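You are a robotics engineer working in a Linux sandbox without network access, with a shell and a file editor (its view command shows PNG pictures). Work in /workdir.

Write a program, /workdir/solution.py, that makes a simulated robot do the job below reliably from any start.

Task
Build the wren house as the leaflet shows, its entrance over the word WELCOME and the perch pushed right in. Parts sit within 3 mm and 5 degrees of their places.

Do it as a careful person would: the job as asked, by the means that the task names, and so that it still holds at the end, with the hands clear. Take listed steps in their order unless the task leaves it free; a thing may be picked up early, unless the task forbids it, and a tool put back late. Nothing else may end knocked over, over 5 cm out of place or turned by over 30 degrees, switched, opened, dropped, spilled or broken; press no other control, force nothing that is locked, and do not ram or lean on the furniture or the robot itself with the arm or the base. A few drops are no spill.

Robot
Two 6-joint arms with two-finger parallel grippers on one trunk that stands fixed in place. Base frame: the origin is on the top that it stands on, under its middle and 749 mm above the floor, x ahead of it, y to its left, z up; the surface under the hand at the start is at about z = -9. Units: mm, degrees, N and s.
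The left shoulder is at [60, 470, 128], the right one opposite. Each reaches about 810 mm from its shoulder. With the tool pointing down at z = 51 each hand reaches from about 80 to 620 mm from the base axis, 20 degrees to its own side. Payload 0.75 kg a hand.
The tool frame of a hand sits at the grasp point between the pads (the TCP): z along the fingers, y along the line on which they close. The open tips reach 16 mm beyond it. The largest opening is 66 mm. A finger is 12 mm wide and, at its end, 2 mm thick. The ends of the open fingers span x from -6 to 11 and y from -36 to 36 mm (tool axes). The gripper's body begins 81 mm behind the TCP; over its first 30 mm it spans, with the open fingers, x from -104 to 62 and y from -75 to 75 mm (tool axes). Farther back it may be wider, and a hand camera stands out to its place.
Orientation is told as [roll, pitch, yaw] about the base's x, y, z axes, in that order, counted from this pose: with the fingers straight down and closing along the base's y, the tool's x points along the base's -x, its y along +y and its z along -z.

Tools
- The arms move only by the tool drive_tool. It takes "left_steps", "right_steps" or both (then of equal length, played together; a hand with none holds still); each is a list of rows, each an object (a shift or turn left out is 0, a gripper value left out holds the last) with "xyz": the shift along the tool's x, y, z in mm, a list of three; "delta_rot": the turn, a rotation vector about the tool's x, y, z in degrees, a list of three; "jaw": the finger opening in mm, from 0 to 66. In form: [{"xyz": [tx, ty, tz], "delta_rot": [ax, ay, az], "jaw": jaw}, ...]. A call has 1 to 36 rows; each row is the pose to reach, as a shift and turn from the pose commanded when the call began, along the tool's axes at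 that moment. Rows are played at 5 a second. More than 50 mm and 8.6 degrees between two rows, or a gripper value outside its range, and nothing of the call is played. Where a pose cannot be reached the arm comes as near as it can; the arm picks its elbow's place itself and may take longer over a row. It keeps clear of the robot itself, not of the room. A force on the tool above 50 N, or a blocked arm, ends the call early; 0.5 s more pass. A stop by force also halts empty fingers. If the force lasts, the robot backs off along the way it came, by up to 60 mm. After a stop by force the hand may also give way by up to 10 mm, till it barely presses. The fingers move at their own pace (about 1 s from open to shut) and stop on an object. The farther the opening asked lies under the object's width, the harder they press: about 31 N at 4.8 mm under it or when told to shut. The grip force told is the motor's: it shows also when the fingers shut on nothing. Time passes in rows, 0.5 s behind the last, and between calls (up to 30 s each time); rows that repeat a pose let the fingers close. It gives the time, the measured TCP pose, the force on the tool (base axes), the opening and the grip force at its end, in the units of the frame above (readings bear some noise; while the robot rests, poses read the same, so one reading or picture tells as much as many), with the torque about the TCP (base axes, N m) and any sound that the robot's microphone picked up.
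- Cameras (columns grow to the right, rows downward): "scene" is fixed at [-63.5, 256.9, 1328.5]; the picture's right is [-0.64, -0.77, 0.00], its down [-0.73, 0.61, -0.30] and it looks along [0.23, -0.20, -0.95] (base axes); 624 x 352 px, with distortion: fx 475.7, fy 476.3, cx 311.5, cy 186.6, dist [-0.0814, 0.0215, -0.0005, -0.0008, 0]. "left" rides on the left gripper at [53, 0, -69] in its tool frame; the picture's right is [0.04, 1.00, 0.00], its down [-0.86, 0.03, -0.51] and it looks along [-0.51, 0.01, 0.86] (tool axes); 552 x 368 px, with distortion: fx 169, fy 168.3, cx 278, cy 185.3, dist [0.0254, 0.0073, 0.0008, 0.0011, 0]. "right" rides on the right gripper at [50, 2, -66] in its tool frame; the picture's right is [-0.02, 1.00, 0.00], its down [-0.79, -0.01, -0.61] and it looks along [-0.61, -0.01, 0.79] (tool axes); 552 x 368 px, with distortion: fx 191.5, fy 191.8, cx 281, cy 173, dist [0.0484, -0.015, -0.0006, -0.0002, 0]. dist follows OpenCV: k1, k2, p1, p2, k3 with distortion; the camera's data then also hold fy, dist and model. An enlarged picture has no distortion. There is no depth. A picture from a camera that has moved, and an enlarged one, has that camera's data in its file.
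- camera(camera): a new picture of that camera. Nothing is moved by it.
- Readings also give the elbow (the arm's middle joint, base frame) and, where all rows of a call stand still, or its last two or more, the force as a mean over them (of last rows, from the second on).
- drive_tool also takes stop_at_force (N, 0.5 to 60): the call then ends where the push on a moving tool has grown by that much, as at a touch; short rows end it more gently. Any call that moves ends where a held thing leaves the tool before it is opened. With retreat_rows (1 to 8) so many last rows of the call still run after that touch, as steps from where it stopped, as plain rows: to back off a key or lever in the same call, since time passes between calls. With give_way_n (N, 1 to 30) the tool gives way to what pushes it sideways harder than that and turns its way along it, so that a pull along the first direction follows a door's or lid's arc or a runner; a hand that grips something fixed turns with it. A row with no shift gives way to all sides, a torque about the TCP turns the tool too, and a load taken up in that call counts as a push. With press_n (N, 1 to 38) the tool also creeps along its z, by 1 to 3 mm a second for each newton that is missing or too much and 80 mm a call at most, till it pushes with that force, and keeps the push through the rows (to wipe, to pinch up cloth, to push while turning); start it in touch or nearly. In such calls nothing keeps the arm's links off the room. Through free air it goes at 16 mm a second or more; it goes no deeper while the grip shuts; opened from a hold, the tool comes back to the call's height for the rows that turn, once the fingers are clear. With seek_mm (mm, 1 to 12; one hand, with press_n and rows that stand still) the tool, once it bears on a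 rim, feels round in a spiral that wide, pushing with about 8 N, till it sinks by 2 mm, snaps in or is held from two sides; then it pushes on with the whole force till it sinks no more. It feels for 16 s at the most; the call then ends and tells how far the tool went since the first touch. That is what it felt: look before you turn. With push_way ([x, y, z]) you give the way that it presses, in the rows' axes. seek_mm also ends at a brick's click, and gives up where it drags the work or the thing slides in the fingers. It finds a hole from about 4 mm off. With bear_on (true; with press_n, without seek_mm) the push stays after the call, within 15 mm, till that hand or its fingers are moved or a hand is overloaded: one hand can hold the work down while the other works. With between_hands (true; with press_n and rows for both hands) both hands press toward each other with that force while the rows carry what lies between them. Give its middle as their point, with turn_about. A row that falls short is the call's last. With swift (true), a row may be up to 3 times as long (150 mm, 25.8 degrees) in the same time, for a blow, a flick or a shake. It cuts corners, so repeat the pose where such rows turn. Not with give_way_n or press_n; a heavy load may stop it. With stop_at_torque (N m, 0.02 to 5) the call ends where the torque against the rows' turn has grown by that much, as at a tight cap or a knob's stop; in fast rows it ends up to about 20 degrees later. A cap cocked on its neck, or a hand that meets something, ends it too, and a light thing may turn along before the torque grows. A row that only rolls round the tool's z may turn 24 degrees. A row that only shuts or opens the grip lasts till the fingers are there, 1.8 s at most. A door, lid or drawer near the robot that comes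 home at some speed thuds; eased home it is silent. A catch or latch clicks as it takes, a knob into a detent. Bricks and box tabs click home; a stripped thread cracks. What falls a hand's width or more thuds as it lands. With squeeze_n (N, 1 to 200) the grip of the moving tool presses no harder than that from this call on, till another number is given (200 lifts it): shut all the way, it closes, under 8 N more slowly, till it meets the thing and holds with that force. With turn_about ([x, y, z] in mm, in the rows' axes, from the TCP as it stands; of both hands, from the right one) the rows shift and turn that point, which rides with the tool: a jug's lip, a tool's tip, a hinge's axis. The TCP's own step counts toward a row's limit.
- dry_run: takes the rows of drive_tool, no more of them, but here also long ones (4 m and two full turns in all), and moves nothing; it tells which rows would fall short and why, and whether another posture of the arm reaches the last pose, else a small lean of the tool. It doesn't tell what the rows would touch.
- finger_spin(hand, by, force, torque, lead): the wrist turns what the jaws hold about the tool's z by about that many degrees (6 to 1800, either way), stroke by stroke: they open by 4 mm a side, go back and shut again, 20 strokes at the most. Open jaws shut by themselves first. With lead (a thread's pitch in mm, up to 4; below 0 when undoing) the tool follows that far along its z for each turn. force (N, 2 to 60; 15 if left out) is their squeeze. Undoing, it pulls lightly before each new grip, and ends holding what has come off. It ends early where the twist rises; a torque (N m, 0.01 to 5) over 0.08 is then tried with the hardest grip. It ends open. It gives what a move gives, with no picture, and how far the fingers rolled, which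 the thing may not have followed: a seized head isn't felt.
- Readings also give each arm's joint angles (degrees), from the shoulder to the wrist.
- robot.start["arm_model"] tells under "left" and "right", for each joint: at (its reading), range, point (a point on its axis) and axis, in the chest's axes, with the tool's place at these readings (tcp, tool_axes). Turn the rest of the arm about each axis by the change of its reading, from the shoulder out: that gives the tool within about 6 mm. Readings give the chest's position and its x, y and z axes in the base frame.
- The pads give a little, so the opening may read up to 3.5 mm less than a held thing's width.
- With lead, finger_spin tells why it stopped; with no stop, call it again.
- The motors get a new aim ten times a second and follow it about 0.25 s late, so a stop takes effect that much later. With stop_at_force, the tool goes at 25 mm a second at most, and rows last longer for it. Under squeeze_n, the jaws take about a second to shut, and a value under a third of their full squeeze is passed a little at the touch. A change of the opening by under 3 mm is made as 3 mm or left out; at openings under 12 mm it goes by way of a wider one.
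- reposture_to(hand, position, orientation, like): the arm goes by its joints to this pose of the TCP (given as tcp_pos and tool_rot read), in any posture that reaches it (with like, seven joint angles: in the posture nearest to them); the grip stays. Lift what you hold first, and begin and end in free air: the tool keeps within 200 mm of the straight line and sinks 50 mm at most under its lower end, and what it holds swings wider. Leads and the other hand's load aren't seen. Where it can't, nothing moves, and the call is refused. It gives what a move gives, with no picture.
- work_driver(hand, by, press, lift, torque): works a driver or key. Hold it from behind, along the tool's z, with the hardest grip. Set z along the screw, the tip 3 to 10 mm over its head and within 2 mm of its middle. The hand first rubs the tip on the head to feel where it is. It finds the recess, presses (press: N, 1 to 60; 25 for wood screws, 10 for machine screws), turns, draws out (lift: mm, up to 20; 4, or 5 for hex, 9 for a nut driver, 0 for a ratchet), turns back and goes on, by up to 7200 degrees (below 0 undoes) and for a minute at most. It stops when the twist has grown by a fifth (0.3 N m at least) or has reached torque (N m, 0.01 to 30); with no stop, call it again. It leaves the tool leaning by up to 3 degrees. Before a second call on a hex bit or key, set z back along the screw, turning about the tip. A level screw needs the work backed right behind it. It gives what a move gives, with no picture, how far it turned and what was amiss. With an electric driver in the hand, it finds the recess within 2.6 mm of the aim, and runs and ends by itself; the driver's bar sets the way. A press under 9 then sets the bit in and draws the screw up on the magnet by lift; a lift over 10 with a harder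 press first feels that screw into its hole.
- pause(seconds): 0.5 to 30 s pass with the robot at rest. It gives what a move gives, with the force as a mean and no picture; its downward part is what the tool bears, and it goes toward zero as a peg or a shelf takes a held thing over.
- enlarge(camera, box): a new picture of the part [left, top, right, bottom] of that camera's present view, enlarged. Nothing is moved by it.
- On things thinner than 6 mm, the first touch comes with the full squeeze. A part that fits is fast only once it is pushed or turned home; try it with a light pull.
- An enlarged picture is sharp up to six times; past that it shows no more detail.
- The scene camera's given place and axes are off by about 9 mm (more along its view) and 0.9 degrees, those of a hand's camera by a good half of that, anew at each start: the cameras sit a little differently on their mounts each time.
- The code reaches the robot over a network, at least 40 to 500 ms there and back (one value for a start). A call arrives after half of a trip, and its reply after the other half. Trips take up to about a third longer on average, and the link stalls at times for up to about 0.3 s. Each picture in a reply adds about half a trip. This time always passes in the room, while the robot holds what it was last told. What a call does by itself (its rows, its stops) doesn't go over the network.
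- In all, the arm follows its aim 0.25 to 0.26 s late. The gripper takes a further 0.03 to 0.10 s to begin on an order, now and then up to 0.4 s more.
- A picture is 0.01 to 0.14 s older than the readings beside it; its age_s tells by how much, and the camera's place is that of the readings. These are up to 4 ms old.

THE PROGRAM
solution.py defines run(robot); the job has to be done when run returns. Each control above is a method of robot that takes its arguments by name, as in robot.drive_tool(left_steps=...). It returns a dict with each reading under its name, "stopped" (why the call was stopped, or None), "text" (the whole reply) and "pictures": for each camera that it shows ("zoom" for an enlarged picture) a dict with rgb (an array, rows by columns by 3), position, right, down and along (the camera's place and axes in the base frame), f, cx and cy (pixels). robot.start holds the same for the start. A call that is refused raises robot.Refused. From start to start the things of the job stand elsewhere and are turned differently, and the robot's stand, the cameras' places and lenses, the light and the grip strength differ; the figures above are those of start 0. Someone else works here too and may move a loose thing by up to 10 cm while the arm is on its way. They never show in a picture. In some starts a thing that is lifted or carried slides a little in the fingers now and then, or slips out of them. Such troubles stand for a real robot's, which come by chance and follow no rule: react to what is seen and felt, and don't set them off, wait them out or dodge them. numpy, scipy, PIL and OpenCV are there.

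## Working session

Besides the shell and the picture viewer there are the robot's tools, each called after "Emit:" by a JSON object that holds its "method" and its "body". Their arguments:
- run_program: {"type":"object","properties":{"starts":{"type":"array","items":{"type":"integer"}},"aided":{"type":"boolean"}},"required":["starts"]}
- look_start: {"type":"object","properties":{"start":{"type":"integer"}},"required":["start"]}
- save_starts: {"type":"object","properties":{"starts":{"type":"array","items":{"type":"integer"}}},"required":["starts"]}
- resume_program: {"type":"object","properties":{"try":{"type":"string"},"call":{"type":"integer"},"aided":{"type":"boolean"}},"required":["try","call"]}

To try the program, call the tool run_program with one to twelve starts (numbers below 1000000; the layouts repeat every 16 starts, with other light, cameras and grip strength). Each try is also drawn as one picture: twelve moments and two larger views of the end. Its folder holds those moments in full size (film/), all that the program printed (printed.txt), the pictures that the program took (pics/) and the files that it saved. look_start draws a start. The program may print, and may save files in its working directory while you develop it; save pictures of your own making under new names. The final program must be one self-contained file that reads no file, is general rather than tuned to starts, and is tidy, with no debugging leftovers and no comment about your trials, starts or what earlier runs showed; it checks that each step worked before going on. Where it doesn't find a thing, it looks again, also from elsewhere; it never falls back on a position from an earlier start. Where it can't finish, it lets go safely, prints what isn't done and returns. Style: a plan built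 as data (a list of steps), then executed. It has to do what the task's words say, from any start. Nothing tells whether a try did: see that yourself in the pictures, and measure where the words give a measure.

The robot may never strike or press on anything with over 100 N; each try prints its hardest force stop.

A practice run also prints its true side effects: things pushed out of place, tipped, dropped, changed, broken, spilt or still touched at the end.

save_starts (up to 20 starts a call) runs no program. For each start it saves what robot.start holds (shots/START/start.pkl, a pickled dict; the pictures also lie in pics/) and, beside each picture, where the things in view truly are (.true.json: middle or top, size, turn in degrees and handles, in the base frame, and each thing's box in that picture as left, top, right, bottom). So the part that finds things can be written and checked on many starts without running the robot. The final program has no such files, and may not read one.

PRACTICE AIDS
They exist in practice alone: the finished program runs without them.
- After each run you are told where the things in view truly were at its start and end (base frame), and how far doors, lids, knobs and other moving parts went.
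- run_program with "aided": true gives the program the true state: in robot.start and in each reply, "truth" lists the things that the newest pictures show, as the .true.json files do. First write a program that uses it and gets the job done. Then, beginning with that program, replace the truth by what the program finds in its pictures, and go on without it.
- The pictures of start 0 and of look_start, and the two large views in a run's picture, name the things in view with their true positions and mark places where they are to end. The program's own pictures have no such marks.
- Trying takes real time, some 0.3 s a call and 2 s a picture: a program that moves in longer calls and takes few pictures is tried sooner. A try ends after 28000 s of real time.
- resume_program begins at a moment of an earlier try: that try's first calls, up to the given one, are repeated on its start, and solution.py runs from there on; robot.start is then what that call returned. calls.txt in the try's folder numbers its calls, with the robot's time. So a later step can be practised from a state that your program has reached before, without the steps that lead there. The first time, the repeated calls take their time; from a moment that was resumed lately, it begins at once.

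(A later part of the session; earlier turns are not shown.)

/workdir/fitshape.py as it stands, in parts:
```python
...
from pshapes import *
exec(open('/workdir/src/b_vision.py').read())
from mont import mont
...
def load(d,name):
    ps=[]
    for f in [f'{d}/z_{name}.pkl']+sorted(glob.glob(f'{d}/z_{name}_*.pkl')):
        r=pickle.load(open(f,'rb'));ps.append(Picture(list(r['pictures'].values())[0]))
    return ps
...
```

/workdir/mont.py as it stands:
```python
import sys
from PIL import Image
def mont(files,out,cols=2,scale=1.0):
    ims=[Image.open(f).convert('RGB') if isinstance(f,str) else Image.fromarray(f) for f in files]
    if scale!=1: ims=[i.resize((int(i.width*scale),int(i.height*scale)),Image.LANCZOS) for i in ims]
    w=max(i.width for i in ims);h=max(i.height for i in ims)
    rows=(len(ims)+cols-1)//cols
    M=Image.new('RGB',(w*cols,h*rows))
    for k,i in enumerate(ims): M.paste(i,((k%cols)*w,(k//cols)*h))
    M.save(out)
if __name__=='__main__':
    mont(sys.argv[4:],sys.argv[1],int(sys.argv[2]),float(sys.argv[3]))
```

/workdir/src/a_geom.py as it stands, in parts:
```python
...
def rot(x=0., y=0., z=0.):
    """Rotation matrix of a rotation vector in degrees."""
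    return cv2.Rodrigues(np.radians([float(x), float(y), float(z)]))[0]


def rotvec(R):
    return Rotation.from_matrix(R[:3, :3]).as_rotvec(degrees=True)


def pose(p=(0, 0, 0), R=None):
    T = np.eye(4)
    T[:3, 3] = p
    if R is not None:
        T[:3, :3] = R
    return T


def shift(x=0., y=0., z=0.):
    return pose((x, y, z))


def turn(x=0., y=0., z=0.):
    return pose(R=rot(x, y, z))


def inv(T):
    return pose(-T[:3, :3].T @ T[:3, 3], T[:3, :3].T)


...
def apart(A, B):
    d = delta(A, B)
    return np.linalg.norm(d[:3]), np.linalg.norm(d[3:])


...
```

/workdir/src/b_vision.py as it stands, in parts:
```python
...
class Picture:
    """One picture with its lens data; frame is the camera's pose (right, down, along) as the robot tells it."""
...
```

```bash
cd /workdir && mkdir -p old dev && cp solution.py old/exp011.py && cp -r src old/src0 && sed -i "s#/workdir/src/#/workdir/old/src0/#" pshapes.py fitshape.py && mv src/b_vision.py src/d_vision.py && cat > src/c_arm.py <<'E'


# ---------------------------------------------------------------- arms

class Trouble(Exception):
    """A step did not go as it should."""


def hand_pose(position, roll_pitch_yaw):
    return pose(position, Rotation.from_euler("xyz", roll_pitch_yaw, degrees=True).as_matrix() @ np.diag([-1., 1., -1.]))


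class Arm:
    """One arm as its motors tell it: kinematics, the last readings, and moves that allow for joint friction."""

    LOW = np.array([-170., -95., 24., -165., 14., -170.])
    HIGH = np.array([170., 66., 165., 165., 121., 170.])
    UPPER, FORE, TOOL = np.array([59.55, 0., 300.]), 300., 199.7
    SLACK = np.array([0.15, 0.95, 0.55, 0.25, 0.38, 0.28])      # a joint sticks till its aim is this far off
    SAG = np.array([0., -0.4, 0., 0., 0., 0.])

    def __init__(self, robot, side):
        self.robot, self.side = robot, side
        self.sign = 1 if side == "left" else -1
        self.shoulder = np.array([60., 470. * self.sign, 128.])
        self.read(robot.start)
        self.aim = self.q.copy()
        self.told_mount = inv(self.fk(self.q)) @ Picture(robot.start["pictures"][side]).frame

    def links(self, q):
        """The frames behind each of the six joints, and the tool's."""
        frames = [pose(self.shoulder, rot(z=q[0]))]
        for step in (turn(y=q[1]), pose(self.UPPER, rot(y=q[2])), pose((0, 0, self.FORE), rot(z=q[3])),
                     turn(y=q[4]), turn(z=q[5]), shift(z=self.TOOL)):
            frames.append(frames[-1] @ step)
        return frames

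    def fk(self, q):
        return self.links(q)[-1]

    def jacobian(self, q, point):
        """Shift of a point on the tool, and the tool's turn, for one degree at each joint."""
        frames = self.links(q)[:6]
        axes = np.array([T[:3, k] for T, k in zip(frames, (2, 1, 1, 2, 1, 2))])
        return np.c_[np.radians(np.cross(axes, point - np.array(frames)[:, :3, 3])), axes].T

    def ik(self, T):
        wrist = T[:3, 3] - self.TOOL * T[:3, 2] - self.shoulder
        upper, lean = np.linalg.norm(self.UPPER), np.arctan2(self.UPPER[0], self.UPPER[2])
        bend = np.arccos(np.clip((wrist @ wrist - upper ** 2 - self.FORE ** 2) / (2 * upper * self.FORE), -1, 1))
        rise = np.arctan2(np.hypot(*wrist[:2]), wrist[2])
        rise -= np.arctan2(self.FORE * np.sin(bend), upper + self.FORE * np.cos(bend))
        q = np.degrees([np.arctan2(wrist[1], wrist[0]), rise - lean, bend + lean])
        M = (rot(z=q[0]) @ rot(y=q[1] + q[2])).T @ T[:3, :3]
        return np.r_[q, np.degrees([np.arctan2(M[1, 2], M[0, 2]), np.arccos(np.clip(M[2, 2], -1, 1)),
                                    np.arctan2(M[2, 1], -M[2, 0])])]

    def room(self, q):
        """Degrees left to the nearest joint limit."""
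        return min((q - self.LOW).min(), (self.HIGH - q).min())

    def read(self, reply):
        self.q = self.ik(hand_pose(reply[self.side + "_tcp_pos"], reply[self.side + "_tool_rot"]))
        self.width = reply[self.side + "_gripper_width"]

    def play(self, aims, jaw=None, **options):
        """Plays joint aims, one a row, and tells why the call was cut short, if it was."""
        for first in range(0, len(aims), 36):
            back, batch = inv(self.fk(self.aim)), aims[first:first + 36]
            rows = [dict(xyz=T[:3, 3].tolist(), delta_rot=rotvec(T).tolist()) for T in (back @ self.fk(q) for q in batch)]
            if jaw is not None:
                rows[0]["jaw"] = float(jaw)
            reply = self.robot.drive_tool(**{self.side + "_steps": rows}, **options)
            self.read(reply)
            self.aim = self.q.copy() if reply["stopped"] else batch[-1]
            if reply["stopped"]:
                return reply["stopped"]
        return None

    def ramp(self, start, end, stride):
        """Joint aims from start to end that begin and end gently, with at most stride mm between two."""
        frames = [self.fk(q) for q in np.linspace(start, end, 9)]
        mm, degrees = 8 * np.max([apart(A, B) for A, B in zip(frames, frames[1:])], 0)
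        n = int(max(mm / stride, degrees / min(7.5, stride / 2))) + 2
        paces = np.minimum(np.minimum(np.arange(n), np.arange(n)[::-1]) + 1, 2)
        return list(start + np.outer(np.cumsum(paces) / paces.sum(), end - start))

    def aim_for(self, q, coming_from):
        return q + self.SAG + self.SLACK * np.clip((q - coming_from) / 0.05, -1, 1)

    def glide(self, path, stride=40., jaw=None, **options):
        """Goes through joint positions, ending on the last."""
        stops = [self.aim] + [self.aim_for(q, before) for before, q in zip([self.q] + list(path), path)]
        return self.play([q for a, b in zip(stops, stops[1:]) for q in self.ramp(a, b, stride)], jaw, **options)
E
cat > dev/survey0.py <<'E'

import pickle
VIEWS=[((290,190,215),(0,0,-40)),((200,270,220),(0,0,0)),((340,410,220),(0,0,-90)),((490,290,220),(0,0,-165)),((250,290,200),(20,-15,-125)),((380,260,215),(-20,20,20)),((350,140,220),(-12,0,85)),((190,90,220),(-20,5,-10)),((350,130,210),(-12,-8,-95))]
def run(robot):
    arms=[Arm(robot,s) for s in('left','right')];log=[]
    def P(a,p,r): return a.ik(hand_pose(np.multiply(p,(1,a.sign,1)),np.multiply(r,(a.sign,1,a.sign))))
    park=((290,500,230),(0,0,0))
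    arms[1].glide([P(arms[1],*park)])
    for a in arms:
        for p,r in VIEWS:
            q=P(a,p,r);st=a.glide([q]);q1=a.q.copy()
            rep=robot.camera(camera=a.side);z=robot.enlarge(camera=a.side,box=[138,20,414,204])
            log.append((a.side,q,q1,a.told_mount,rep['pictures'][a.side],z['pictures']['zoom'],rep.get('truth')))
            if st: print(st)
        a.glide([P(a,*park)])
    pickle.dump(log,open('survey.pkl','wb'))
E
cat src/a_geom.py src/c_arm.py src/d_vision.py dev/survey0.py > solution.py && python3 - <<'E'
import pickle,types
exec(open('/workdir/solution.py').read())
r=types.SimpleNamespace(start=pickle.load(open('/workdir/shots/0/start.pkl','rb')))
a=Arm(r,'left');print(a.q.round(1),a.told_mount.round(2))
for p,o in VIEWS+[((290,500,230),(0,0,0))]:
    q=a.ik(hand_pose(p,o));print(q.round(),a.room(q).round(),apart(a.fk(q),hand_pose(p,o)))
E
df -h /workdir | tail -1
```

```text
[-52.9  20.4  66.8   0.   93.9 -52.5] [[ 4.000e-02 -8.600e-01 -5.100e-01  5.301e+01]
 [ 1.000e+00  3.000e-02  1.000e-02 -3.300e-01]
 [ 1.000e-02 -5.100e-01  8.600e-01 -6.786e+01]
 [ 0.000e+00  0.000e+00  0.000e+00  1.000e+00]]
[-51.   1.  92.   0.  88. -11.] 33.0 (np.float64(1.3923737144427707e-13), np.float64(1.5620457010820654e-14))
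[-55. -22. 113.   0.  88. -55.] 33.0 (np.float64(8.038873388460929e-14), np.float64(1.206798207763044e-14))
[-12. -14. 106.   0.  87.  78.] 34.0 (np.float64(5.684341886080802e-14), np.float64(1.5946763300183615e-14))
[-23.  22.  61.   0.  97. 142.] 24.0 (np.float64(8.038873388460929e-14), np.float64(1.410642280598172e-14))
[-32. -32. 128. -17.  65.  95.] 37.0 (np.float64(1.0247593068766006e-13), np.float64(3.8391754252729035e-14))
[-19.   4.  92. -28.  87. -40.] 34.0 (np.float64(2.842170943040401e-14), np.float64(8.397042320458666e-15))
[ -53.   10.   80.    9.   82. -138.] 32.0 (np.float64(2.842170943040401e-14), np.float64(1.062986115329605e-14))
[-63.  -1.  95. -16.  73. -51.] 48.0 (np.float64(1.0728960028346179e-13), np.float64(1.9976304252603504e-14))
[-43.  20.  67. -14.  97.  51.] 24.0 (np.float64(2.842170943040401e-14), np.float64(7.949344088895992e-15))
[  7. -24. 113.   0.  91.   7.] 30.0 (np.float64(1.7053025658242404e-13), np.float64(2.5520698816876248e-14))
/dev/vda        252G  2.3G   79G   3% /
```

Emit:
{"method": "run_program", "body": {"starts": [0,1,2,3,4,5,6,7,8,9,10,11], "aided": true}}

```text
start 0: the program ran to its end; ended at 74 s after 57 calls; force stops 0; side effects: none; picture: runs/012_start0/film.png
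truly, at the start (base frame, mm): wren house floor middle [334.0, -75.0, 7.0], turned -94.0 degrees; entrance gable middle [370.0, 228.0, 61.0], turned 87.0 degrees; plain gable middle [406.0, 223.0, 61.0], turned -96.0 degrees; side board middle [303.0, 295.0, 19.0], turned 87.0 degrees; side board middle [296.0, 167.0, 19.0], turned 87.0 degrees; side board middle [243.0, 298.0, 19.0], turned -93.0 degrees; side board middle [236.0, 170.0, 19.0], turned -93.0 degrees; roof slat middle [389.0, -192.0, 12.0], turned 88.0 degrees; roof slat middle [375.0, -273.0, 12.0], turned 88.0 degrees; roof slat middle [372.0, -334.0, 12.0], turned 88.0 degrees; roof slat middle [366.0, -417.0, 12.0], turned 70.0 degrees; ridge beam middle [200.0, -263.0, 20.0], turned 88.0 degrees; chimney pot middle [254.0, -260.0, 17.0], turned -41.0 degrees; perch middle [221.0, -359.0, 5.0], turned 104.0 degrees; roof rack middle [315.0, -301.0, -1.0], turned -92.0 degrees; wall rack middle [335.0, 229.0, 1.0], turned -93.0 degrees
truly, at the end (base frame, mm): wren house floor middle [334.0, -75.0, 7.0], turned -94.0 degrees; entrance gable middle [370.0, 228.0, 61.0], turned 87.0 degrees; plain gable middle [406.0, 223.0, 61.0], turned -96.0 degrees; side board middle [303.0, 295.0, 19.0], turned 87.0 degrees; side board middle [296.0, 167.0, 19.0], turned 87.0 degrees; side board middle [243.0, 298.0, 19.0], turned -93.0 degrees; side board middle [236.0, 170.0, 19.0], turned -93.0 degrees; roof slat middle [389.0, -192.0, 12.0], turned 88.0 degrees; roof slat middle [375.0, -273.0, 12.0], turned 88.0 degrees; roof slat middle [372.0, -334.0, 12.0], turned 88.0 degrees; roof slat middle [366.0, -417.0, 12.0], turned 70.0 degrees; ridge beam middle [200.0, -263.0, 20.0], turned 88.0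 degrees; chimney pot middle [254.0, -260.0, 17.0], turned -41.0 degrees; perch middle [221.0, -359.0, 5.0], turned 104.0 degrees; roof rack middle [315.0, -301.0, -1.0], turned -92.0 degrees; wall rack middle [335.0, 229.0, 1.0], turned -93.0 degrees

start 1: the program ran to its end; ended at 88 s after 57 calls; force stops 0; side effects: none; picture: runs/012_start1/film.png
truly, at the start (base frame, mm): wren house floor middle [368.0, -30.0, 12.0], turned -87.0 degrees; entrance gable middle [388.0, 279.0, 66.0], turned 90.0 degrees; plain gable middle [454.0, 280.0, 66.0], turned -90.0 degrees; side board middle [341.0, 259.0, 24.0], turned -83.0 degrees; side board middle [317.0, 214.0, 24.0], turned 90.0 degrees; side board middle [256.0, 344.0, 24.0], turned -90.0 degrees; side board middle [256.0, 214.0, 24.0], turned -90.0 degrees; roof slat middle [421.0, -142.0, 15.0], turned 93.0 degrees; roof slat middle [412.0, -231.0, 15.0], turned 94.0 degrees; roof slat middle [416.0, -296.0, 15.0], turned 93.0 degrees; roof slat middle [413.0, -361.0, 15.0], turned 88.0 degrees; ridge beam middle [241.0, -227.0, 24.0], turned 90.0 degrees; chimney pot middle [282.0, -265.0, 21.0], turned 73.0 degrees; perch middle [278.0, -328.0, 9.0], turned 100.0 degrees; roof rack middle [360.0, -261.0, 3.0], turned -90.0 degrees; wall rack middle [352.0, 279.0, 6.0], turned -90.0 degrees
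truly, at the end (base frame, mm): wren house floor middle [368.0, -30.0, 12.0], turned -87.0 degrees; entrance gable middle [388.0, 279.0, 66.0], turned 90.0 degrees; plain gable middle [454.0, 280.0, 66.0], turned -90.0 degrees; side board middle [341.0, 259.0, 24.0], turned -83.0 degrees; side board middle [317.0, 214.0, 24.0], turned 90.0 degrees; side board middle [256.0, 344.0, 24.0], turned -90.0 degrees; side board middle [256.0, 214.0, 24.0], turned -90.0 degrees; roof slat middle [421.0, -142.0, 15.0], turned 93.0 degrees; roof slat middle [412.0, -231.0, 15.0], turned 94.0 degrees; roof slat middle [416.0, -296.0, 15.0], turned 93.0 degrees; roof slat middle [413.0, -361.0, 15.0], turned 88.0 degrees; ridge beam middle [241.0, -227.0, 24.0], turned 90.0 degrees; chimney pot middle [282.0, -265.0, 21.0], turned 73.0 degrees; perch middle [278.0, -328.0, 9.0], turned 100.0 degrees; wall rack middle [352.0, 279.0, 6.0], turned -90.0 degrees; roof rack middle [360.0, -261.0, 3.0], turned -90.0 degrees

start 2: the program ran to its end; ended at 68 s after 57 calls; force stops 0; side effects: none; picture: runs/012_start2/film.png
truly, at the start (base frame, mm): wren house floor middle [369.0, -56.0, 8.0], turned -84.0 degrees; entrance gable middle [349.0, 233.0, 63.0], turned 97.0 degrees; plain gable middle [414.0, 241.0, 63.0], turned -83.0 degrees; side board middle [271.0, 289.0, 20.0], turned 97.0 degrees; side board middle [286.0, 160.0, 20.0], turned 97.0 degrees; side board middle [210.0, 282.0, 20.0], turned -83.0 degrees; side board middle [225.0, 153.0, 20.0], turned -83.0 degrees; roof slat middle [428.0, -175.0, 13.0], turned 88.0 degrees; roof slat middle [436.0, -256.0, 13.0], turned -85.0 degrees; roof slat middle [459.0, -321.0, 13.0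], turned 101.0 degrees; roof slat middle [467.0, -383.0, 13.0], turned 98.0 degrees; ridge beam middle [274.0, -282.0, 22.0], turned 96.0 degrees; chimney pot middle [334.0, -294.0, 19.0], turned -141.0 degrees; perch middle [318.0, -397.0, 7.0], turned 95.0 degrees; wall rack middle [313.0, 229.0, 2.0], turned -83.0 degrees; wren house leaflet middle [608.0, -8.0, 125.0], turned -83.0 degrees
truly, at the end (base frame, mm): wren house floor middle [369.0, -56.0, 8.0], turned -84.0 degrees; entrance gable middle [349.0, 233.0, 63.0], turned 97.0 degrees; plain gable middle [414.0, 241.0, 63.0], turned -83.0 degrees; side board middle [271.0, 289.0, 20.0], turned 97.0 degrees; side board middle [286.0, 160.0, 20.0], turned 97.0 degrees; side board middle [225.0, 153.0, 20.0], turned -83.0 degrees; roof slat middle [428.0, -175.0, 13.0], turned 88.0 degrees; roof slat middle [436.0, -256.0, 13.0], turned -85.0 degrees; roof slat middle [459.0, -321.0, 13.0], turned 101.0 degrees; roof slat middle [467.0, -383.0, 13.0], turned 98.0 degrees; ridge beam middle [274.0, -282.0, 22.0], turned 96.0 degrees; chimney pot middle [334.0, -294.0, 19.0], turned -141.0 degrees; perch middle [318.0, -397.0, 7.0], turned 95.0 degrees; roof rack middle [381.0, -297.0, 0.0], turned -80.0 degrees; wall rack middle [313.0, 229.0, 2.0], turned -83.0 degrees

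start 3: the program ran to its end; ended at 70 s after 57 calls; force stops 0; side effects: none; picture: runs/012_start3/film.png
truly, at the start (base frame, mm): wren house floor middle [308.0, 5.0, 7.0], turned -87.0 degrees; entrance gable middle [341.0, 277.0, 63.0], turned 93.0 degrees; plain gable middle [409.0, 281.0, 63.0], turned -87.0 degrees; side board middle [264.0, 340.0, 19.0], turned 93.0 degrees; side board middle [343.0, 183.0, 19.0], turned 10.0 degrees; side board middle [202.0, 336.0, 19.0], turned -87.0 degrees; side board middle [209.0, 203.0, 19.0], turned -87.0 degrees; roof slat middle [392.0, -138.0, 10.0], turned 93.0 degrees; roof slat middle [396.0, -200.0, 10.0], turned 94.0 degrees; roof slat middle [399.0, -262.0, 10.0], turned 94.0 degrees; roof slat middle [403.0, -324.0, 10.0], turned 91.0 degrees; ridge beam middle [227.0, -221.0, 20.0], turned 86.0 degrees; chimney pot middle [284.0, -250.0, 17.0], turned -125.0 degrees; perch middle [274.0, -328.0, 4.0], turned 92.0 degrees; roof rack middle [338.0, -235.0, -2.0], turned -86.0 degrees; wren house leaflet middle [583.0, 20.0, 123.0], turned -87.0 degrees
truly, at the end (base frame, mm): wren house floor middle [308.0, 5.0, 7.0], turned -87.0 degrees; entrance gable middle [341.0, 277.0, 63.0], turned 93.0 degrees; plain gable middle [409.0, 281.0, 63.0], turned -87.0 degrees; side board middle [264.0, 340.0, 19.0], turned 93.0 degrees; side board middle [343.0, 183.0, 19.0], turned 10.0 degrees; side board middle [202.0, 336.0, 19.0], turned -87.0 degrees; side board middle [209.0, 203.0, 19.0], turned -87.0 degrees; roof slat middle [392.0, -138.0, 10.0], turned 93.0 degrees; roof slat middle [396.0, -200.0, 10.0], turned 94.0 degrees; roof slat middle [399.0, -262.0,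 10.0], turned 94.0 degrees; roof slat middle [403.0, -324.0, 10.0], turned 91.0 degrees; ridge beam middle [227.0, -221.0, 20.0], turned 86.0 degrees; chimney pot middle [284.0, -250.0, 17.0], turned -125.0 degrees; perch middle [274.0, -328.0, 4.0], turned 92.0 degrees; wall rack middle [305.0, 275.0, 1.0], turned -87.0 degrees; roof rack middle [338.0, -235.0, -2.0], turned -86.0 degrees

start 4: the program ran to its end; ended at 71 s after 57 calls; force stops 0; side effects: none; picture: runs/012_start4/film.png
truly, at the start (base frame, mm): wren house floor middle [405.0, 13.0, 7.0], turned -97.0 degrees; entrance gable middle [428.0, 275.0, 57.0], turned 83.0 degrees; plain gable middle [489.0, 268.0, 57.0], turned -97.0 degrees; side board middle [370.0, 342.0, 18.0], turned 83.0 degrees; side board middle [391.0, 270.0, 18.0], turned 93.0 degrees; side board middle [314.0, 349.0, 18.0], turned -97.0 degrees; side board middle [300.0, 230.0, 18.0], turned -97.0 degrees; roof slat middle [390.0, -182.0, 11.0], turned 85.0 degrees; roof slat middle [397.0, -238.0, 11.0], turned 83.0 degrees; roof slat middle [389.0, -298.0, 11.0], turned 83.0 degrees; roof slat middle [366.0, -364.0, 11.0], turned 75.0 degrees; ridge beam middle [228.0, -222.0, 19.0], turned 86.0 degrees; chimney pot middle [268.0, -261.0, 16.0], turned -17.0 degrees; perch middle [237.0, -335.0, 5.0], turned -97.0 degrees; roof rack middle [333.0, -260.0, -1.0], turned -97.0 degrees; wall rack middle [396.0, 279.0, 1.0], turned -97.0 degrees
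truly, at the end (base frame, mm): wren house floor middle [405.0, 13.0, 7.0], turned -97.0 degrees; entrance gable middle [428.0, 275.0, 57.0], turned 83.0 degrees; plain gable middle [489.0, 268.0, 57.0], turned -97.0 degrees; side board middle [370.0, 342.0, 18.0], turned 83.0 degrees; side board middle [391.0, 270.0, 18.0], turned 93.0 degrees; side board middle [314.0, 349.0, 18.0], turned -97.0 degrees; side board middle [300.0, 230.0, 18.0], turned -97.0 degrees; roof slat middle [390.0, -182.0, 11.0], turned 85.0 degrees; roof slat middle [397.0, -238.0, 11.0], turned 83.0 degrees; roof slat middle [389.0, -298.0, 11.0], turned 83.0 degrees; roof slat middle [366.0, -364.0, 11.0], turned 75.0 degrees; ridge beam middle [228.0, -222.0, 19.0], turned 86.0 degrees; chimney pot middle [268.0, -261.0, 16.0], turned -17.0 degrees; perch middle [237.0, -335.0, 5.0], turned -97.0 degrees; roof rack middle [333.0, -260.0, -1.0], turned -97.0 degrees; wall rack middle [396.0, 279.0, 1.0], turned -97.0 degrees

start 5: the program ran to its end; ended at 77 s after 57 calls; force stops 0; side effects: none; picture: runs/012_start5/film.png
truly, at the start (base frame, mm): wren house floor middle [383.0, -80.0, 7.0], turned -110.0 degrees; entrance gable middle [432.0, 215.0, 57.0], turned 85.0 degrees; plain gable middle [493.0, 210.0, 57.0], turned -95.0 degrees; side board middle [371.0, 281.0, 18.0], turned 85.0 degrees; side board middle [398.0, 233.0, 18.0], turned -95.0 degrees; side board middle [314.0, 285.0, 18.0], turned -95.0 degrees; side board middle [156.0, 174.0, 10.0], turned 15.0 degrees; roof slat middle [413.0, -222.0, 11.0], turned 93.0 degrees; roof slat middle [415.0, -285.0, 11.0], turned 85.0 degrees; roof slat middle [406.0, -343.0, 11.0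], turned 90.0 degrees; roof slat middle [433.0, -412.0, 11.0], turned 84.0 degrees; ridge beam middle [245.0, -281.0, 19.0], turned 77.0 degrees; chimney pot middle [300.0, -254.0, 16.0], turned 8.0 degrees; perch middle [259.0, -400.0, 5.0], turned 85.0 degrees; roof rack middle [360.0, -321.0, -1.0], turned -95.0 degrees; wall rack middle [399.0, 218.0, 1.0], turned -95.0 degrees
truly, at the end (base frame, mm): wren house floor middle [383.0, -80.0, 7.0], turned -110.0 degrees; entrance gable middle [432.0, 215.0, 57.0], turned 85.0 degrees; plain gable middle [493.0, 210.0, 57.0], turned -95.0 degrees; side board middle [371.0, 281.0, 18.0], turned 85.0 degrees; side board middle [398.0, 233.0, 18.0], turned -95.0 degrees; side board middle [314.0, 285.0, 18.0], turned -95.0 degrees; side board middle [156.0, 174.0, 10.0], turned 15.0 degrees; roof slat middle [413.0, -222.0, 11.0], turned 93.0 degrees; roof slat middle [415.0, -285.0, 11.0], turned 85.0 degrees; roof slat middle [406.0, -343.0, 11.0], turned 90.0 degrees; roof slat middle [433.0, -412.0, 11.0], turned 84.0 degrees; ridge beam middle [245.0, -281.0, 19.0], turned 77.0 degrees; chimney pot middle [300.0, -254.0, 16.0], turned 8.0 degrees; perch middle [259.0, -400.0, 5.0], turned 85.0 degrees; roof rack middle [360.0, -321.0, -1.0], turned -95.0 degrees; wall rack middle [399.0, 218.0, 1.0], turned -95.0 degrees

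start 6: the program ran to its end; ended at 95 s after 57 calls; force stops 0; side effects: none; picture: runs/012_start6/film.png
truly, at the start (base frame, mm): wren house floor middle [395.0, 16.0, 12.0], turned -169.0 degrees; entrance gable middle [458.0, 302.0, 66.0], turned 91.0 degrees; plain gable middle [393.0, 301.0, 66.0], turned 90.0 degrees; side board middle [344.0, 316.0, 24.0], turned -88.0 degrees; side board middle [324.0, 237.0, 24.0], turned 90.0 degrees; side board middle [262.0, 364.0, 24.0], turned -90.0 degrees; side board middle [264.0, 236.0, 24.0], turned -90.0 degrees; roof slat middle [430.0, -155.0, 17.0], turned 93.0 degrees; roof slat middle [430.0, -215.0, 17.0], turned 90.0 degrees; roof slat middle [422.0, -287.0, 17.0], turned 77.0 degrees; roof slat middle [430.0, -351.0, 17.0], turned 73.0 degrees; ridge beam middle [254.0, -209.0, 25.0], turned 98.0 degrees; chimney pot middle [288.0, -142.0, 22.0], turned -49.0 degrees; perch middle [274.0, -328.0, 10.0], turned -93.0 degrees; roof rack middle [366.0, -244.0, 4.0], turned -90.0 degrees; wall rack middle [358.0, 301.0, 6.0], turned -90.0 degrees
truly, at the end (base frame, mm): wren house floor middle [395.0, 16.0, 12.0], turned -169.0 degrees; entrance gable middle [458.0, 302.0, 66.0], turned 91.0 degrees; plain gable middle [393.0, 301.0, 66.0], turned 90.0 degrees; side board middle [344.0, 316.0, 24.0], turned -88.0 degrees; side board middle [324.0, 237.0, 24.0], turned 90.0 degrees; side board middle [262.0, 364.0, 24.0], turned -90.0 degrees; side board middle [264.0, 236.0, 24.0], turned -90.0 degrees; roof slat middle [430.0, -155.0, 17.0], turned 93.0 degrees; roof slat middle [430.0, -215.0, 17.0], turned 90.0 degrees; roof slat middle [422.0, -287.0, 17.0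], turned 77.0 degrees; roof slat middle [430.0, -351.0, 17.0], turned 73.0 degrees; ridge beam middle [254.0, -209.0, 25.0], turned 98.0 degrees; chimney pot middle [288.0, -142.0, 22.0], turned -49.0 degrees; perch middle [274.0, -328.0, 10.0], turned -93.0 degrees; wall rack middle [358.0, 301.0, 6.0], turned -90.0 degrees; roof rack middle [366.0, -244.0, 4.0], turned -90.0 degrees

start 7: the program ran to its end; ended at 69 s after 57 calls; force stops 0; side effects: none; picture: runs/012_start7/film.png
truly, at the start (base frame, mm): wren house floor middle [401.0, -49.0, 11.0], turned -88.0 degrees; entrance gable middle [490.0, 229.0, 68.0], turned 88.0 degrees; plain gable middle [420.0, 232.0, 68.0], turned -92.0 degrees; side board middle [347.0, 303.0, 24.0], turned 88.0 degrees; side board middle [342.0, 166.0, 24.0], turned 88.0 degrees; side board middle [282.0, 306.0, 24.0], turned -92.0 degrees; side board middle [278.0, 168.0, 24.0], turned -92.0 degrees; roof slat middle [431.0, -213.0, 14.0], turned 88.0 degrees; roof slat middle [429.0, -276.0, 14.0], turned 87.0 degrees; roof slat middle [427.0, -338.0, 14.0], turned 88.0 degrees; roof slat middle [426.0, -401.0, 14.0], turned 88.0 degrees; ridge beam middle [255.0, -268.0, 24.0], turned 88.0 degrees; chimney pot middle [308.0, -279.0, 21.0], turned 164.0 degrees; perch middle [284.0, -391.0, 8.0], turned -87.0 degrees; roof rack middle [370.0, -305.0, 1.0], turned -92.0 degrees; wall rack middle [382.0, 233.0, 4.0], turned -92.0 degrees
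truly, at the end (base frame, mm): wren house floor middle [401.0, -49.0, 11.0], turned -88.0 degrees; entrance gable middle [490.0, 229.0, 68.0], turned 88.0 degrees; plain gable middle [420.0, 232.0, 68.0], turned -92.0 degrees; side board middle [347.0, 303.0, 24.0], turned 88.0 degrees; side board middle [342.0, 166.0, 24.0], turned 88.0 degrees; side board middle [282.0, 306.0, 24.0], turned -92.0 degrees; side board middle [278.0, 168.0, 24.0], turned -92.0 degrees; roof slat middle [431.0, -213.0, 14.0], turned 88.0 degrees; roof slat middle [429.0, -276.0, 14.0], turned 87.0 degrees; roof slat middle [427.0, -338.0, 14.0], turned 88.0 degrees; roof slat middle [426.0, -401.0, 14.0], turned 88.0 degrees; ridge beam middle [255.0, -268.0, 24.0], turned 88.0 degrees; chimney pot middle [308.0, -279.0, 21.0], turned 164.0 degrees; perch middle [284.0, -391.0, 8.0], turned -87.0 degrees; roof rack middle [370.0, -305.0, 1.0], turned -92.0 degrees; wall rack middle [382.0, 233.0, 4.0], turned -92.0 degrees

start 8: the program ran to its end; ended at 73 s after 57 calls; force stops 0; side effects: none; picture: runs/012_start8/film.png
truly, at the start (base frame, mm): wren house floor middle [437.0, -15.0, 8.0], turned 176.0 degrees; entrance gable middle [384.0, 269.0, 59.0], turned 95.0 degrees; plain gable middle [446.0, 275.0, 59.0], turned -85.0 degrees; side board middle [313.0, 324.0, 19.0], turned 95.0 degrees; side board middle [324.0, 203.0, 19.0], turned 95.0 degrees; side board middle [256.0, 319.0, 19.0], turned -85.0 degrees; side board middle [267.0, 198.0, 19.0], turned -85.0 degrees; roof slat middle [454.0, -168.0, 14.0], turned 98.0 degrees; roof slat middle [469.0, -222.0, 14.0], turned 101.0 degrees; roof slat middle [478.0, -302.0, 14.0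], turned 88.0 degrees; roof slat middle [474.0, -383.0, 14.0], turned -76.0 degrees; ridge beam middle [255.0, -252.0, 13.0], turned 95.0 degrees; chimney pot middle [349.0, -193.0, 18.0], turned 50.0 degrees; perch middle [325.0, -353.0, 7.0], turned 83.0 degrees; roof rack middle [408.0, -271.0, 1.0], turned -83.0 degrees; wall rack middle [351.0, 266.0, 2.0], turned -85.0 degrees
truly, at the end (base frame, mm): wren house floor middle [437.0, -15.0, 8.0], turned 176.0 degrees; entrance gable middle [384.0, 269.0, 59.0], turned 95.0 degrees; plain gable middle [446.0, 275.0, 59.0], turned -85.0 degrees; side board middle [313.0, 324.0, 19.0], turned 95.0 degrees; side board middle [324.0, 203.0, 19.0], turned 95.0 degrees; side board middle [256.0, 319.0, 19.0], turned -85.0 degrees; side board middle [267.0, 198.0, 19.0], turned -85.0 degrees; roof slat middle [454.0, -168.0, 14.0], turned 98.0 degrees; roof slat middle [469.0, -222.0, 14.0], turned 101.0 degrees; roof slat middle [478.0, -302.0, 14.0], turned 88.0 degrees; roof slat middle [474.0, -383.0, 14.0], turned -76.0 degrees; ridge beam middle [255.0, -252.0, 13.0], turned 95.0 degrees; chimney pot middle [349.0, -193.0, 18.0], turned 50.0 degrees; perch middle [325.0, -353.0, 7.0], turned 83.0 degrees; wall rack middle [351.0, 266.0, 2.0], turned -85.0 degrees; roof rack middle [408.0, -271.0, 1.0], turned -83.0 degrees

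start 9: the program ran to its end; ended at 77 s after 57 calls; force stops 0; side effects: none; picture: runs/012_start9/film.png
truly, at the start (base frame, mm): wren house floor middle [371.0, 48.0, 8.0], turned 82.0 degrees; entrance gable middle [373.0, 283.0, 66.0], turned 85.0 degrees; plain gable middle [443.0, 277.0, 66.0], turned -95.0 degrees; side board middle [304.0, 358.0, 21.0], turned 85.0 degrees; side board middle [292.0, 221.0, 21.0], turned 85.0 degrees; side board middle [239.0, 364.0, 21.0], turned -95.0 degrees; side board middle [228.0, 226.0, 21.0], turned -95.0 degrees; roof slat middle [379.0, -141.0, 13.0], turned 88.0 degrees; roof slat middle [359.0, -215.0, 13.0], turned 86.0 degrees; roof slat middle [340.0, -300.0, 13.0], turned 84.0 degrees; roof slat middle [336.0, -371.0, 13.0], turned 90.0 degrees; ridge beam middle [164.0, -210.0, 22.0], turned -94.0 degrees; chimney pot middle [249.0, -131.0, 19.0], turned -43.0 degrees; perch middle [181.0, -338.0, 6.0], turned -104.0 degrees; roof rack middle [295.0, -252.0, -1.0], turned -95.0 degrees; wren house leaflet middle [577.0, -5.0, 124.0], turned -95.0 degrees
truly, at the end (base frame, mm): wren house floor middle [371.0, 48.0, 8.0], turned 82.0 degrees; entrance gable middle [373.0, 283.0, 66.0], turned 85.0 degrees; plain gable middle [443.0, 277.0, 66.0], turned -95.0 degrees; side board middle [304.0, 358.0, 21.0], turned 85.0 degrees; side board middle [292.0, 221.0, 21.0], turned 85.0 degrees; side board middle [239.0, 364.0, 21.0], turned -95.0 degrees; side board middle [228.0, 226.0, 21.0], turned -95.0 degrees; roof slat middle [379.0, -141.0, 13.0], turned 88.0 degrees; roof slat middle [359.0, -215.0, 13.0], turned 86.0 degrees; roof slat middle [340.0, -300.0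, 13.0], turned 84.0 degrees; roof slat middle [336.0, -371.0, 13.0], turned 90.0 degrees; ridge beam middle [164.0, -210.0, 22.0], turned -94.0 degrees; chimney pot middle [249.0, -131.0, 19.0], turned -43.0 degrees; perch middle [181.0, -338.0, 6.0], turned -104.0 degrees; wall rack middle [336.0, 286.0, 2.0], turned -95.0 degrees; roof rack middle [295.0, -252.0, -1.0], turned -95.0 degrees

start 10: the program ran to its end; ended at 74 s after 57 calls; force stops 0; side effects: none; picture: runs/012_start10/film.png
truly, at the start (base frame, mm): wren house floor middle [350.0, 12.0, 16.0], turned -88.0 degrees; entrance gable middle [391.0, 300.0, 69.0], turned 83.0 degrees; plain gable middle [455.0, 292.0, 69.0], turned -97.0 degrees; side board middle [395.0, 189.0, 28.0], turned -16.0 degrees; side board middle [314.0, 245.0, 28.0], turned 83.0 degrees; side board middle [269.0, 379.0, 28.0], turned -97.0 degrees; side board middle [254.0, 252.0, 28.0], turned -97.0 degrees; roof slat middle [386.0, -136.0, 21.0], turned 77.0 degrees; roof slat middle [365.0, -207.0, 21.0], turned 92.0 degrees; roof slat middle [368.0, -270.0, 21.0], turned 97.0 degrees; roof slat middle [321.0, -334.0, 21.0], turned 88.0 degrees; ridge beam middle [201.0, -182.0, 29.0], turned 83.0 degrees; chimney pot middle [228.0, -256.0, 26.0], turned 118.0 degrees; perch middle [188.0, -295.0, 14.0], turned 89.0 degrees; roof rack middle [298.0, -233.0, 8.0], turned -97.0 degrees; wall rack middle [356.0, 304.0, 10.0], turned -97.0 degrees
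truly, at the end (base frame, mm): wren house floor middle [350.0, 12.0, 16.0], turned -88.0 degrees; entrance gable middle [391.0, 300.0, 69.0], turned 83.0 degrees; plain gable middle [455.0, 292.0, 69.0], turned -97.0 degrees; side board middle [395.0, 189.0, 28.0], turned -16.0 degrees; side board middle [314.0, 245.0, 28.0], turned 83.0 degrees; side board middle [269.0, 379.0, 28.0], turned -97.0 degrees; side board middle [254.0, 252.0, 28.0], turned -97.0 degrees; roof slat middle [386.0, -136.0, 21.0], turned 77.0 degrees; roof slat middle [365.0, -207.0, 21.0], turned 92.0 degrees; roof slat middle [368.0, -270.0, 21.0], turned 97.0 degrees; roof slat middle [321.0, -334.0, 21.0], turned 88.0 degrees; ridge beam middle [201.0, -182.0, 29.0], turned 83.0 degrees; chimney pot middle [228.0, -256.0, 26.0], turned 118.0 degrees; perch middle [188.0, -295.0, 14.0], turned 89.0 degrees; wall rack middle [356.0, 304.0, 10.0], turned -97.0 degrees; roof rack middle [298.0, -233.0, 8.0], turned -97.0 degrees

start 11: the program ran to its end; ended at 77 s after 57 calls; force stops 0; side effects: none; picture: runs/012_start11/film.png
truly, at the start (base frame, mm): wren house floor middle [353.0, 23.0, 12.0], turned -92.0 degrees; entrance gable middle [391.0, 300.0, 65.0], turned 89.0 degrees; plain gable middle [456.0, 299.0, 65.0], turned -91.0 degrees; side board middle [322.0, 365.0, 24.0], turned 89.0 degrees; side board middle [387.0, 189.0, 24.0], turned -10.0 degrees; side board middle [262.0, 366.0, 24.0], turned -91.0 degrees; side board middle [260.0, 238.0, 24.0], turned -91.0 degrees; roof slat middle [416.0, -151.0, 16.0], turned -84.0 degrees; roof slat middle [410.0, -216.0, 16.0], turned 89.0 degrees; roof slat middle [400.0, -273.0,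 16.0], turned 93.0 degrees; roof slat middle [414.0, -345.0, 16.0], turned 94.0 degrees; ridge beam middle [227.0, -219.0, 24.0], turned 96.0 degrees; chimney pot middle [298.0, -202.0, 21.0], turned 119.0 degrees; perch middle [259.0, -330.0, 9.0], turned 81.0 degrees; roof rack middle [343.0, -245.0, 3.0], turned -91.0 degrees; wall rack middle [356.0, 300.0, 6.0], turned -91.0 degrees
truly, at the end (base frame, mm): wren house floor middle [353.0, 23.0, 12.0], turned -92.0 degrees; entrance gable middle [391.0, 300.0, 65.0], turned 89.0 degrees; plain gable middle [456.0, 299.0, 65.0], turned -91.0 degrees; side board middle [322.0, 365.0, 24.0], turned 89.0 degrees; side board middle [387.0, 189.0, 24.0], turned -10.0 degrees; side board middle [262.0, 366.0, 24.0], turned -91.0 degrees; side board middle [260.0, 238.0, 24.0], turned -91.0 degrees; roof slat middle [416.0, -151.0, 16.0], turned -84.0 degrees; roof slat middle [410.0, -216.0, 16.0], turned 89.0 degrees; roof slat middle [400.0, -273.0, 16.0], turned 93.0 degrees; roof slat middle [414.0, -345.0, 16.0], turned 94.0 degrees; ridge beam middle [227.0, -219.0, 24.0], turned 96.0 degrees; chimney pot middle [298.0, -202.0, 21.0], turned 119.0 degrees; perch middle [259.0, -330.0, 9.0], turned 81.0 degrees; wall rack middle [356.0, 300.0, 6.0], turned -91.0 degrees; roof rack middle [343.0, -245.0, 3.0], turned -91.0 degrees
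```

```bash
cd /workdir && cat > dev/common.py <<'E'
import os
os.environ['OPENBLAS_NUM_THREADS']='1'
import pickle,glob,sys,json,time,types
sys.path.insert(0,'/workdir')
for _f in sorted(glob.glob('/workdir/src/*.py')): exec(compile(open(_f).read(),_f,'exec'))
np.set_printoptions(suppress=True,linewidth=200,precision=2)
cv2.setNumThreads(1)
def tile(ims,out,cols,scale=1):
    h=max(i.shape[0] for i in ims);w=max(i.shape[1] for i in ims);rows=-(-len(ims)//cols);M=np.zeros((rows*h,cols*w,3),np.uint8)
    for k,i in enumerate(ims):
        if i.ndim==2:i=i[...,None]
        M[k//cols*h:k//cols*h+i.shape[0],k%cols*w:k%cols*w+i.shape[1]]=i
    if scale!=1:M=cv2.resize(M,None,fx=scale,fy=scale,interpolation=cv2.INTER_AREA if scale<1 else cv2.INTER_CUBIC)
    cv2.imwrite('/workdir/pics/'+out+'.png',M[...,::-1])
def fakerobot(n): return types.SimpleNamespace(start=pickle.load(open(f'/workdir/shots/{n}/start.pkl','rb')))
E
cd dev && python3 - <<'E'
from common import *
L=pickle.load(open('../runs/012_start5/survey.pkl','rb'))
tile([l[4]['rgb'] for l in L],'a',5,.7)
ims=[]
for n in range(12):
    L=pickle.load(open(f'../runs/012_start{n}/survey.pkl','rb'));ims+=[L[0][4]['rgb'],L[10][5]['rgb']]
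    if n<2: print(np.array([l[2]-l[1] for l in L]).std(0),np.array([l[2]-l[1] for l in L]).mean(0))
tile(ims,'b',6,.6)
E
```

```text
[0.35 0.58 0.26 0.39 0.34 0.45] [ 0.1  -0.37  0.22 -0.16 -0.1   0.15]
[0.27 0.49 0.26 0.45 0.31 0.33] [-0.09 -0.35  0.25  0.06 -0.19 -0.16]
```

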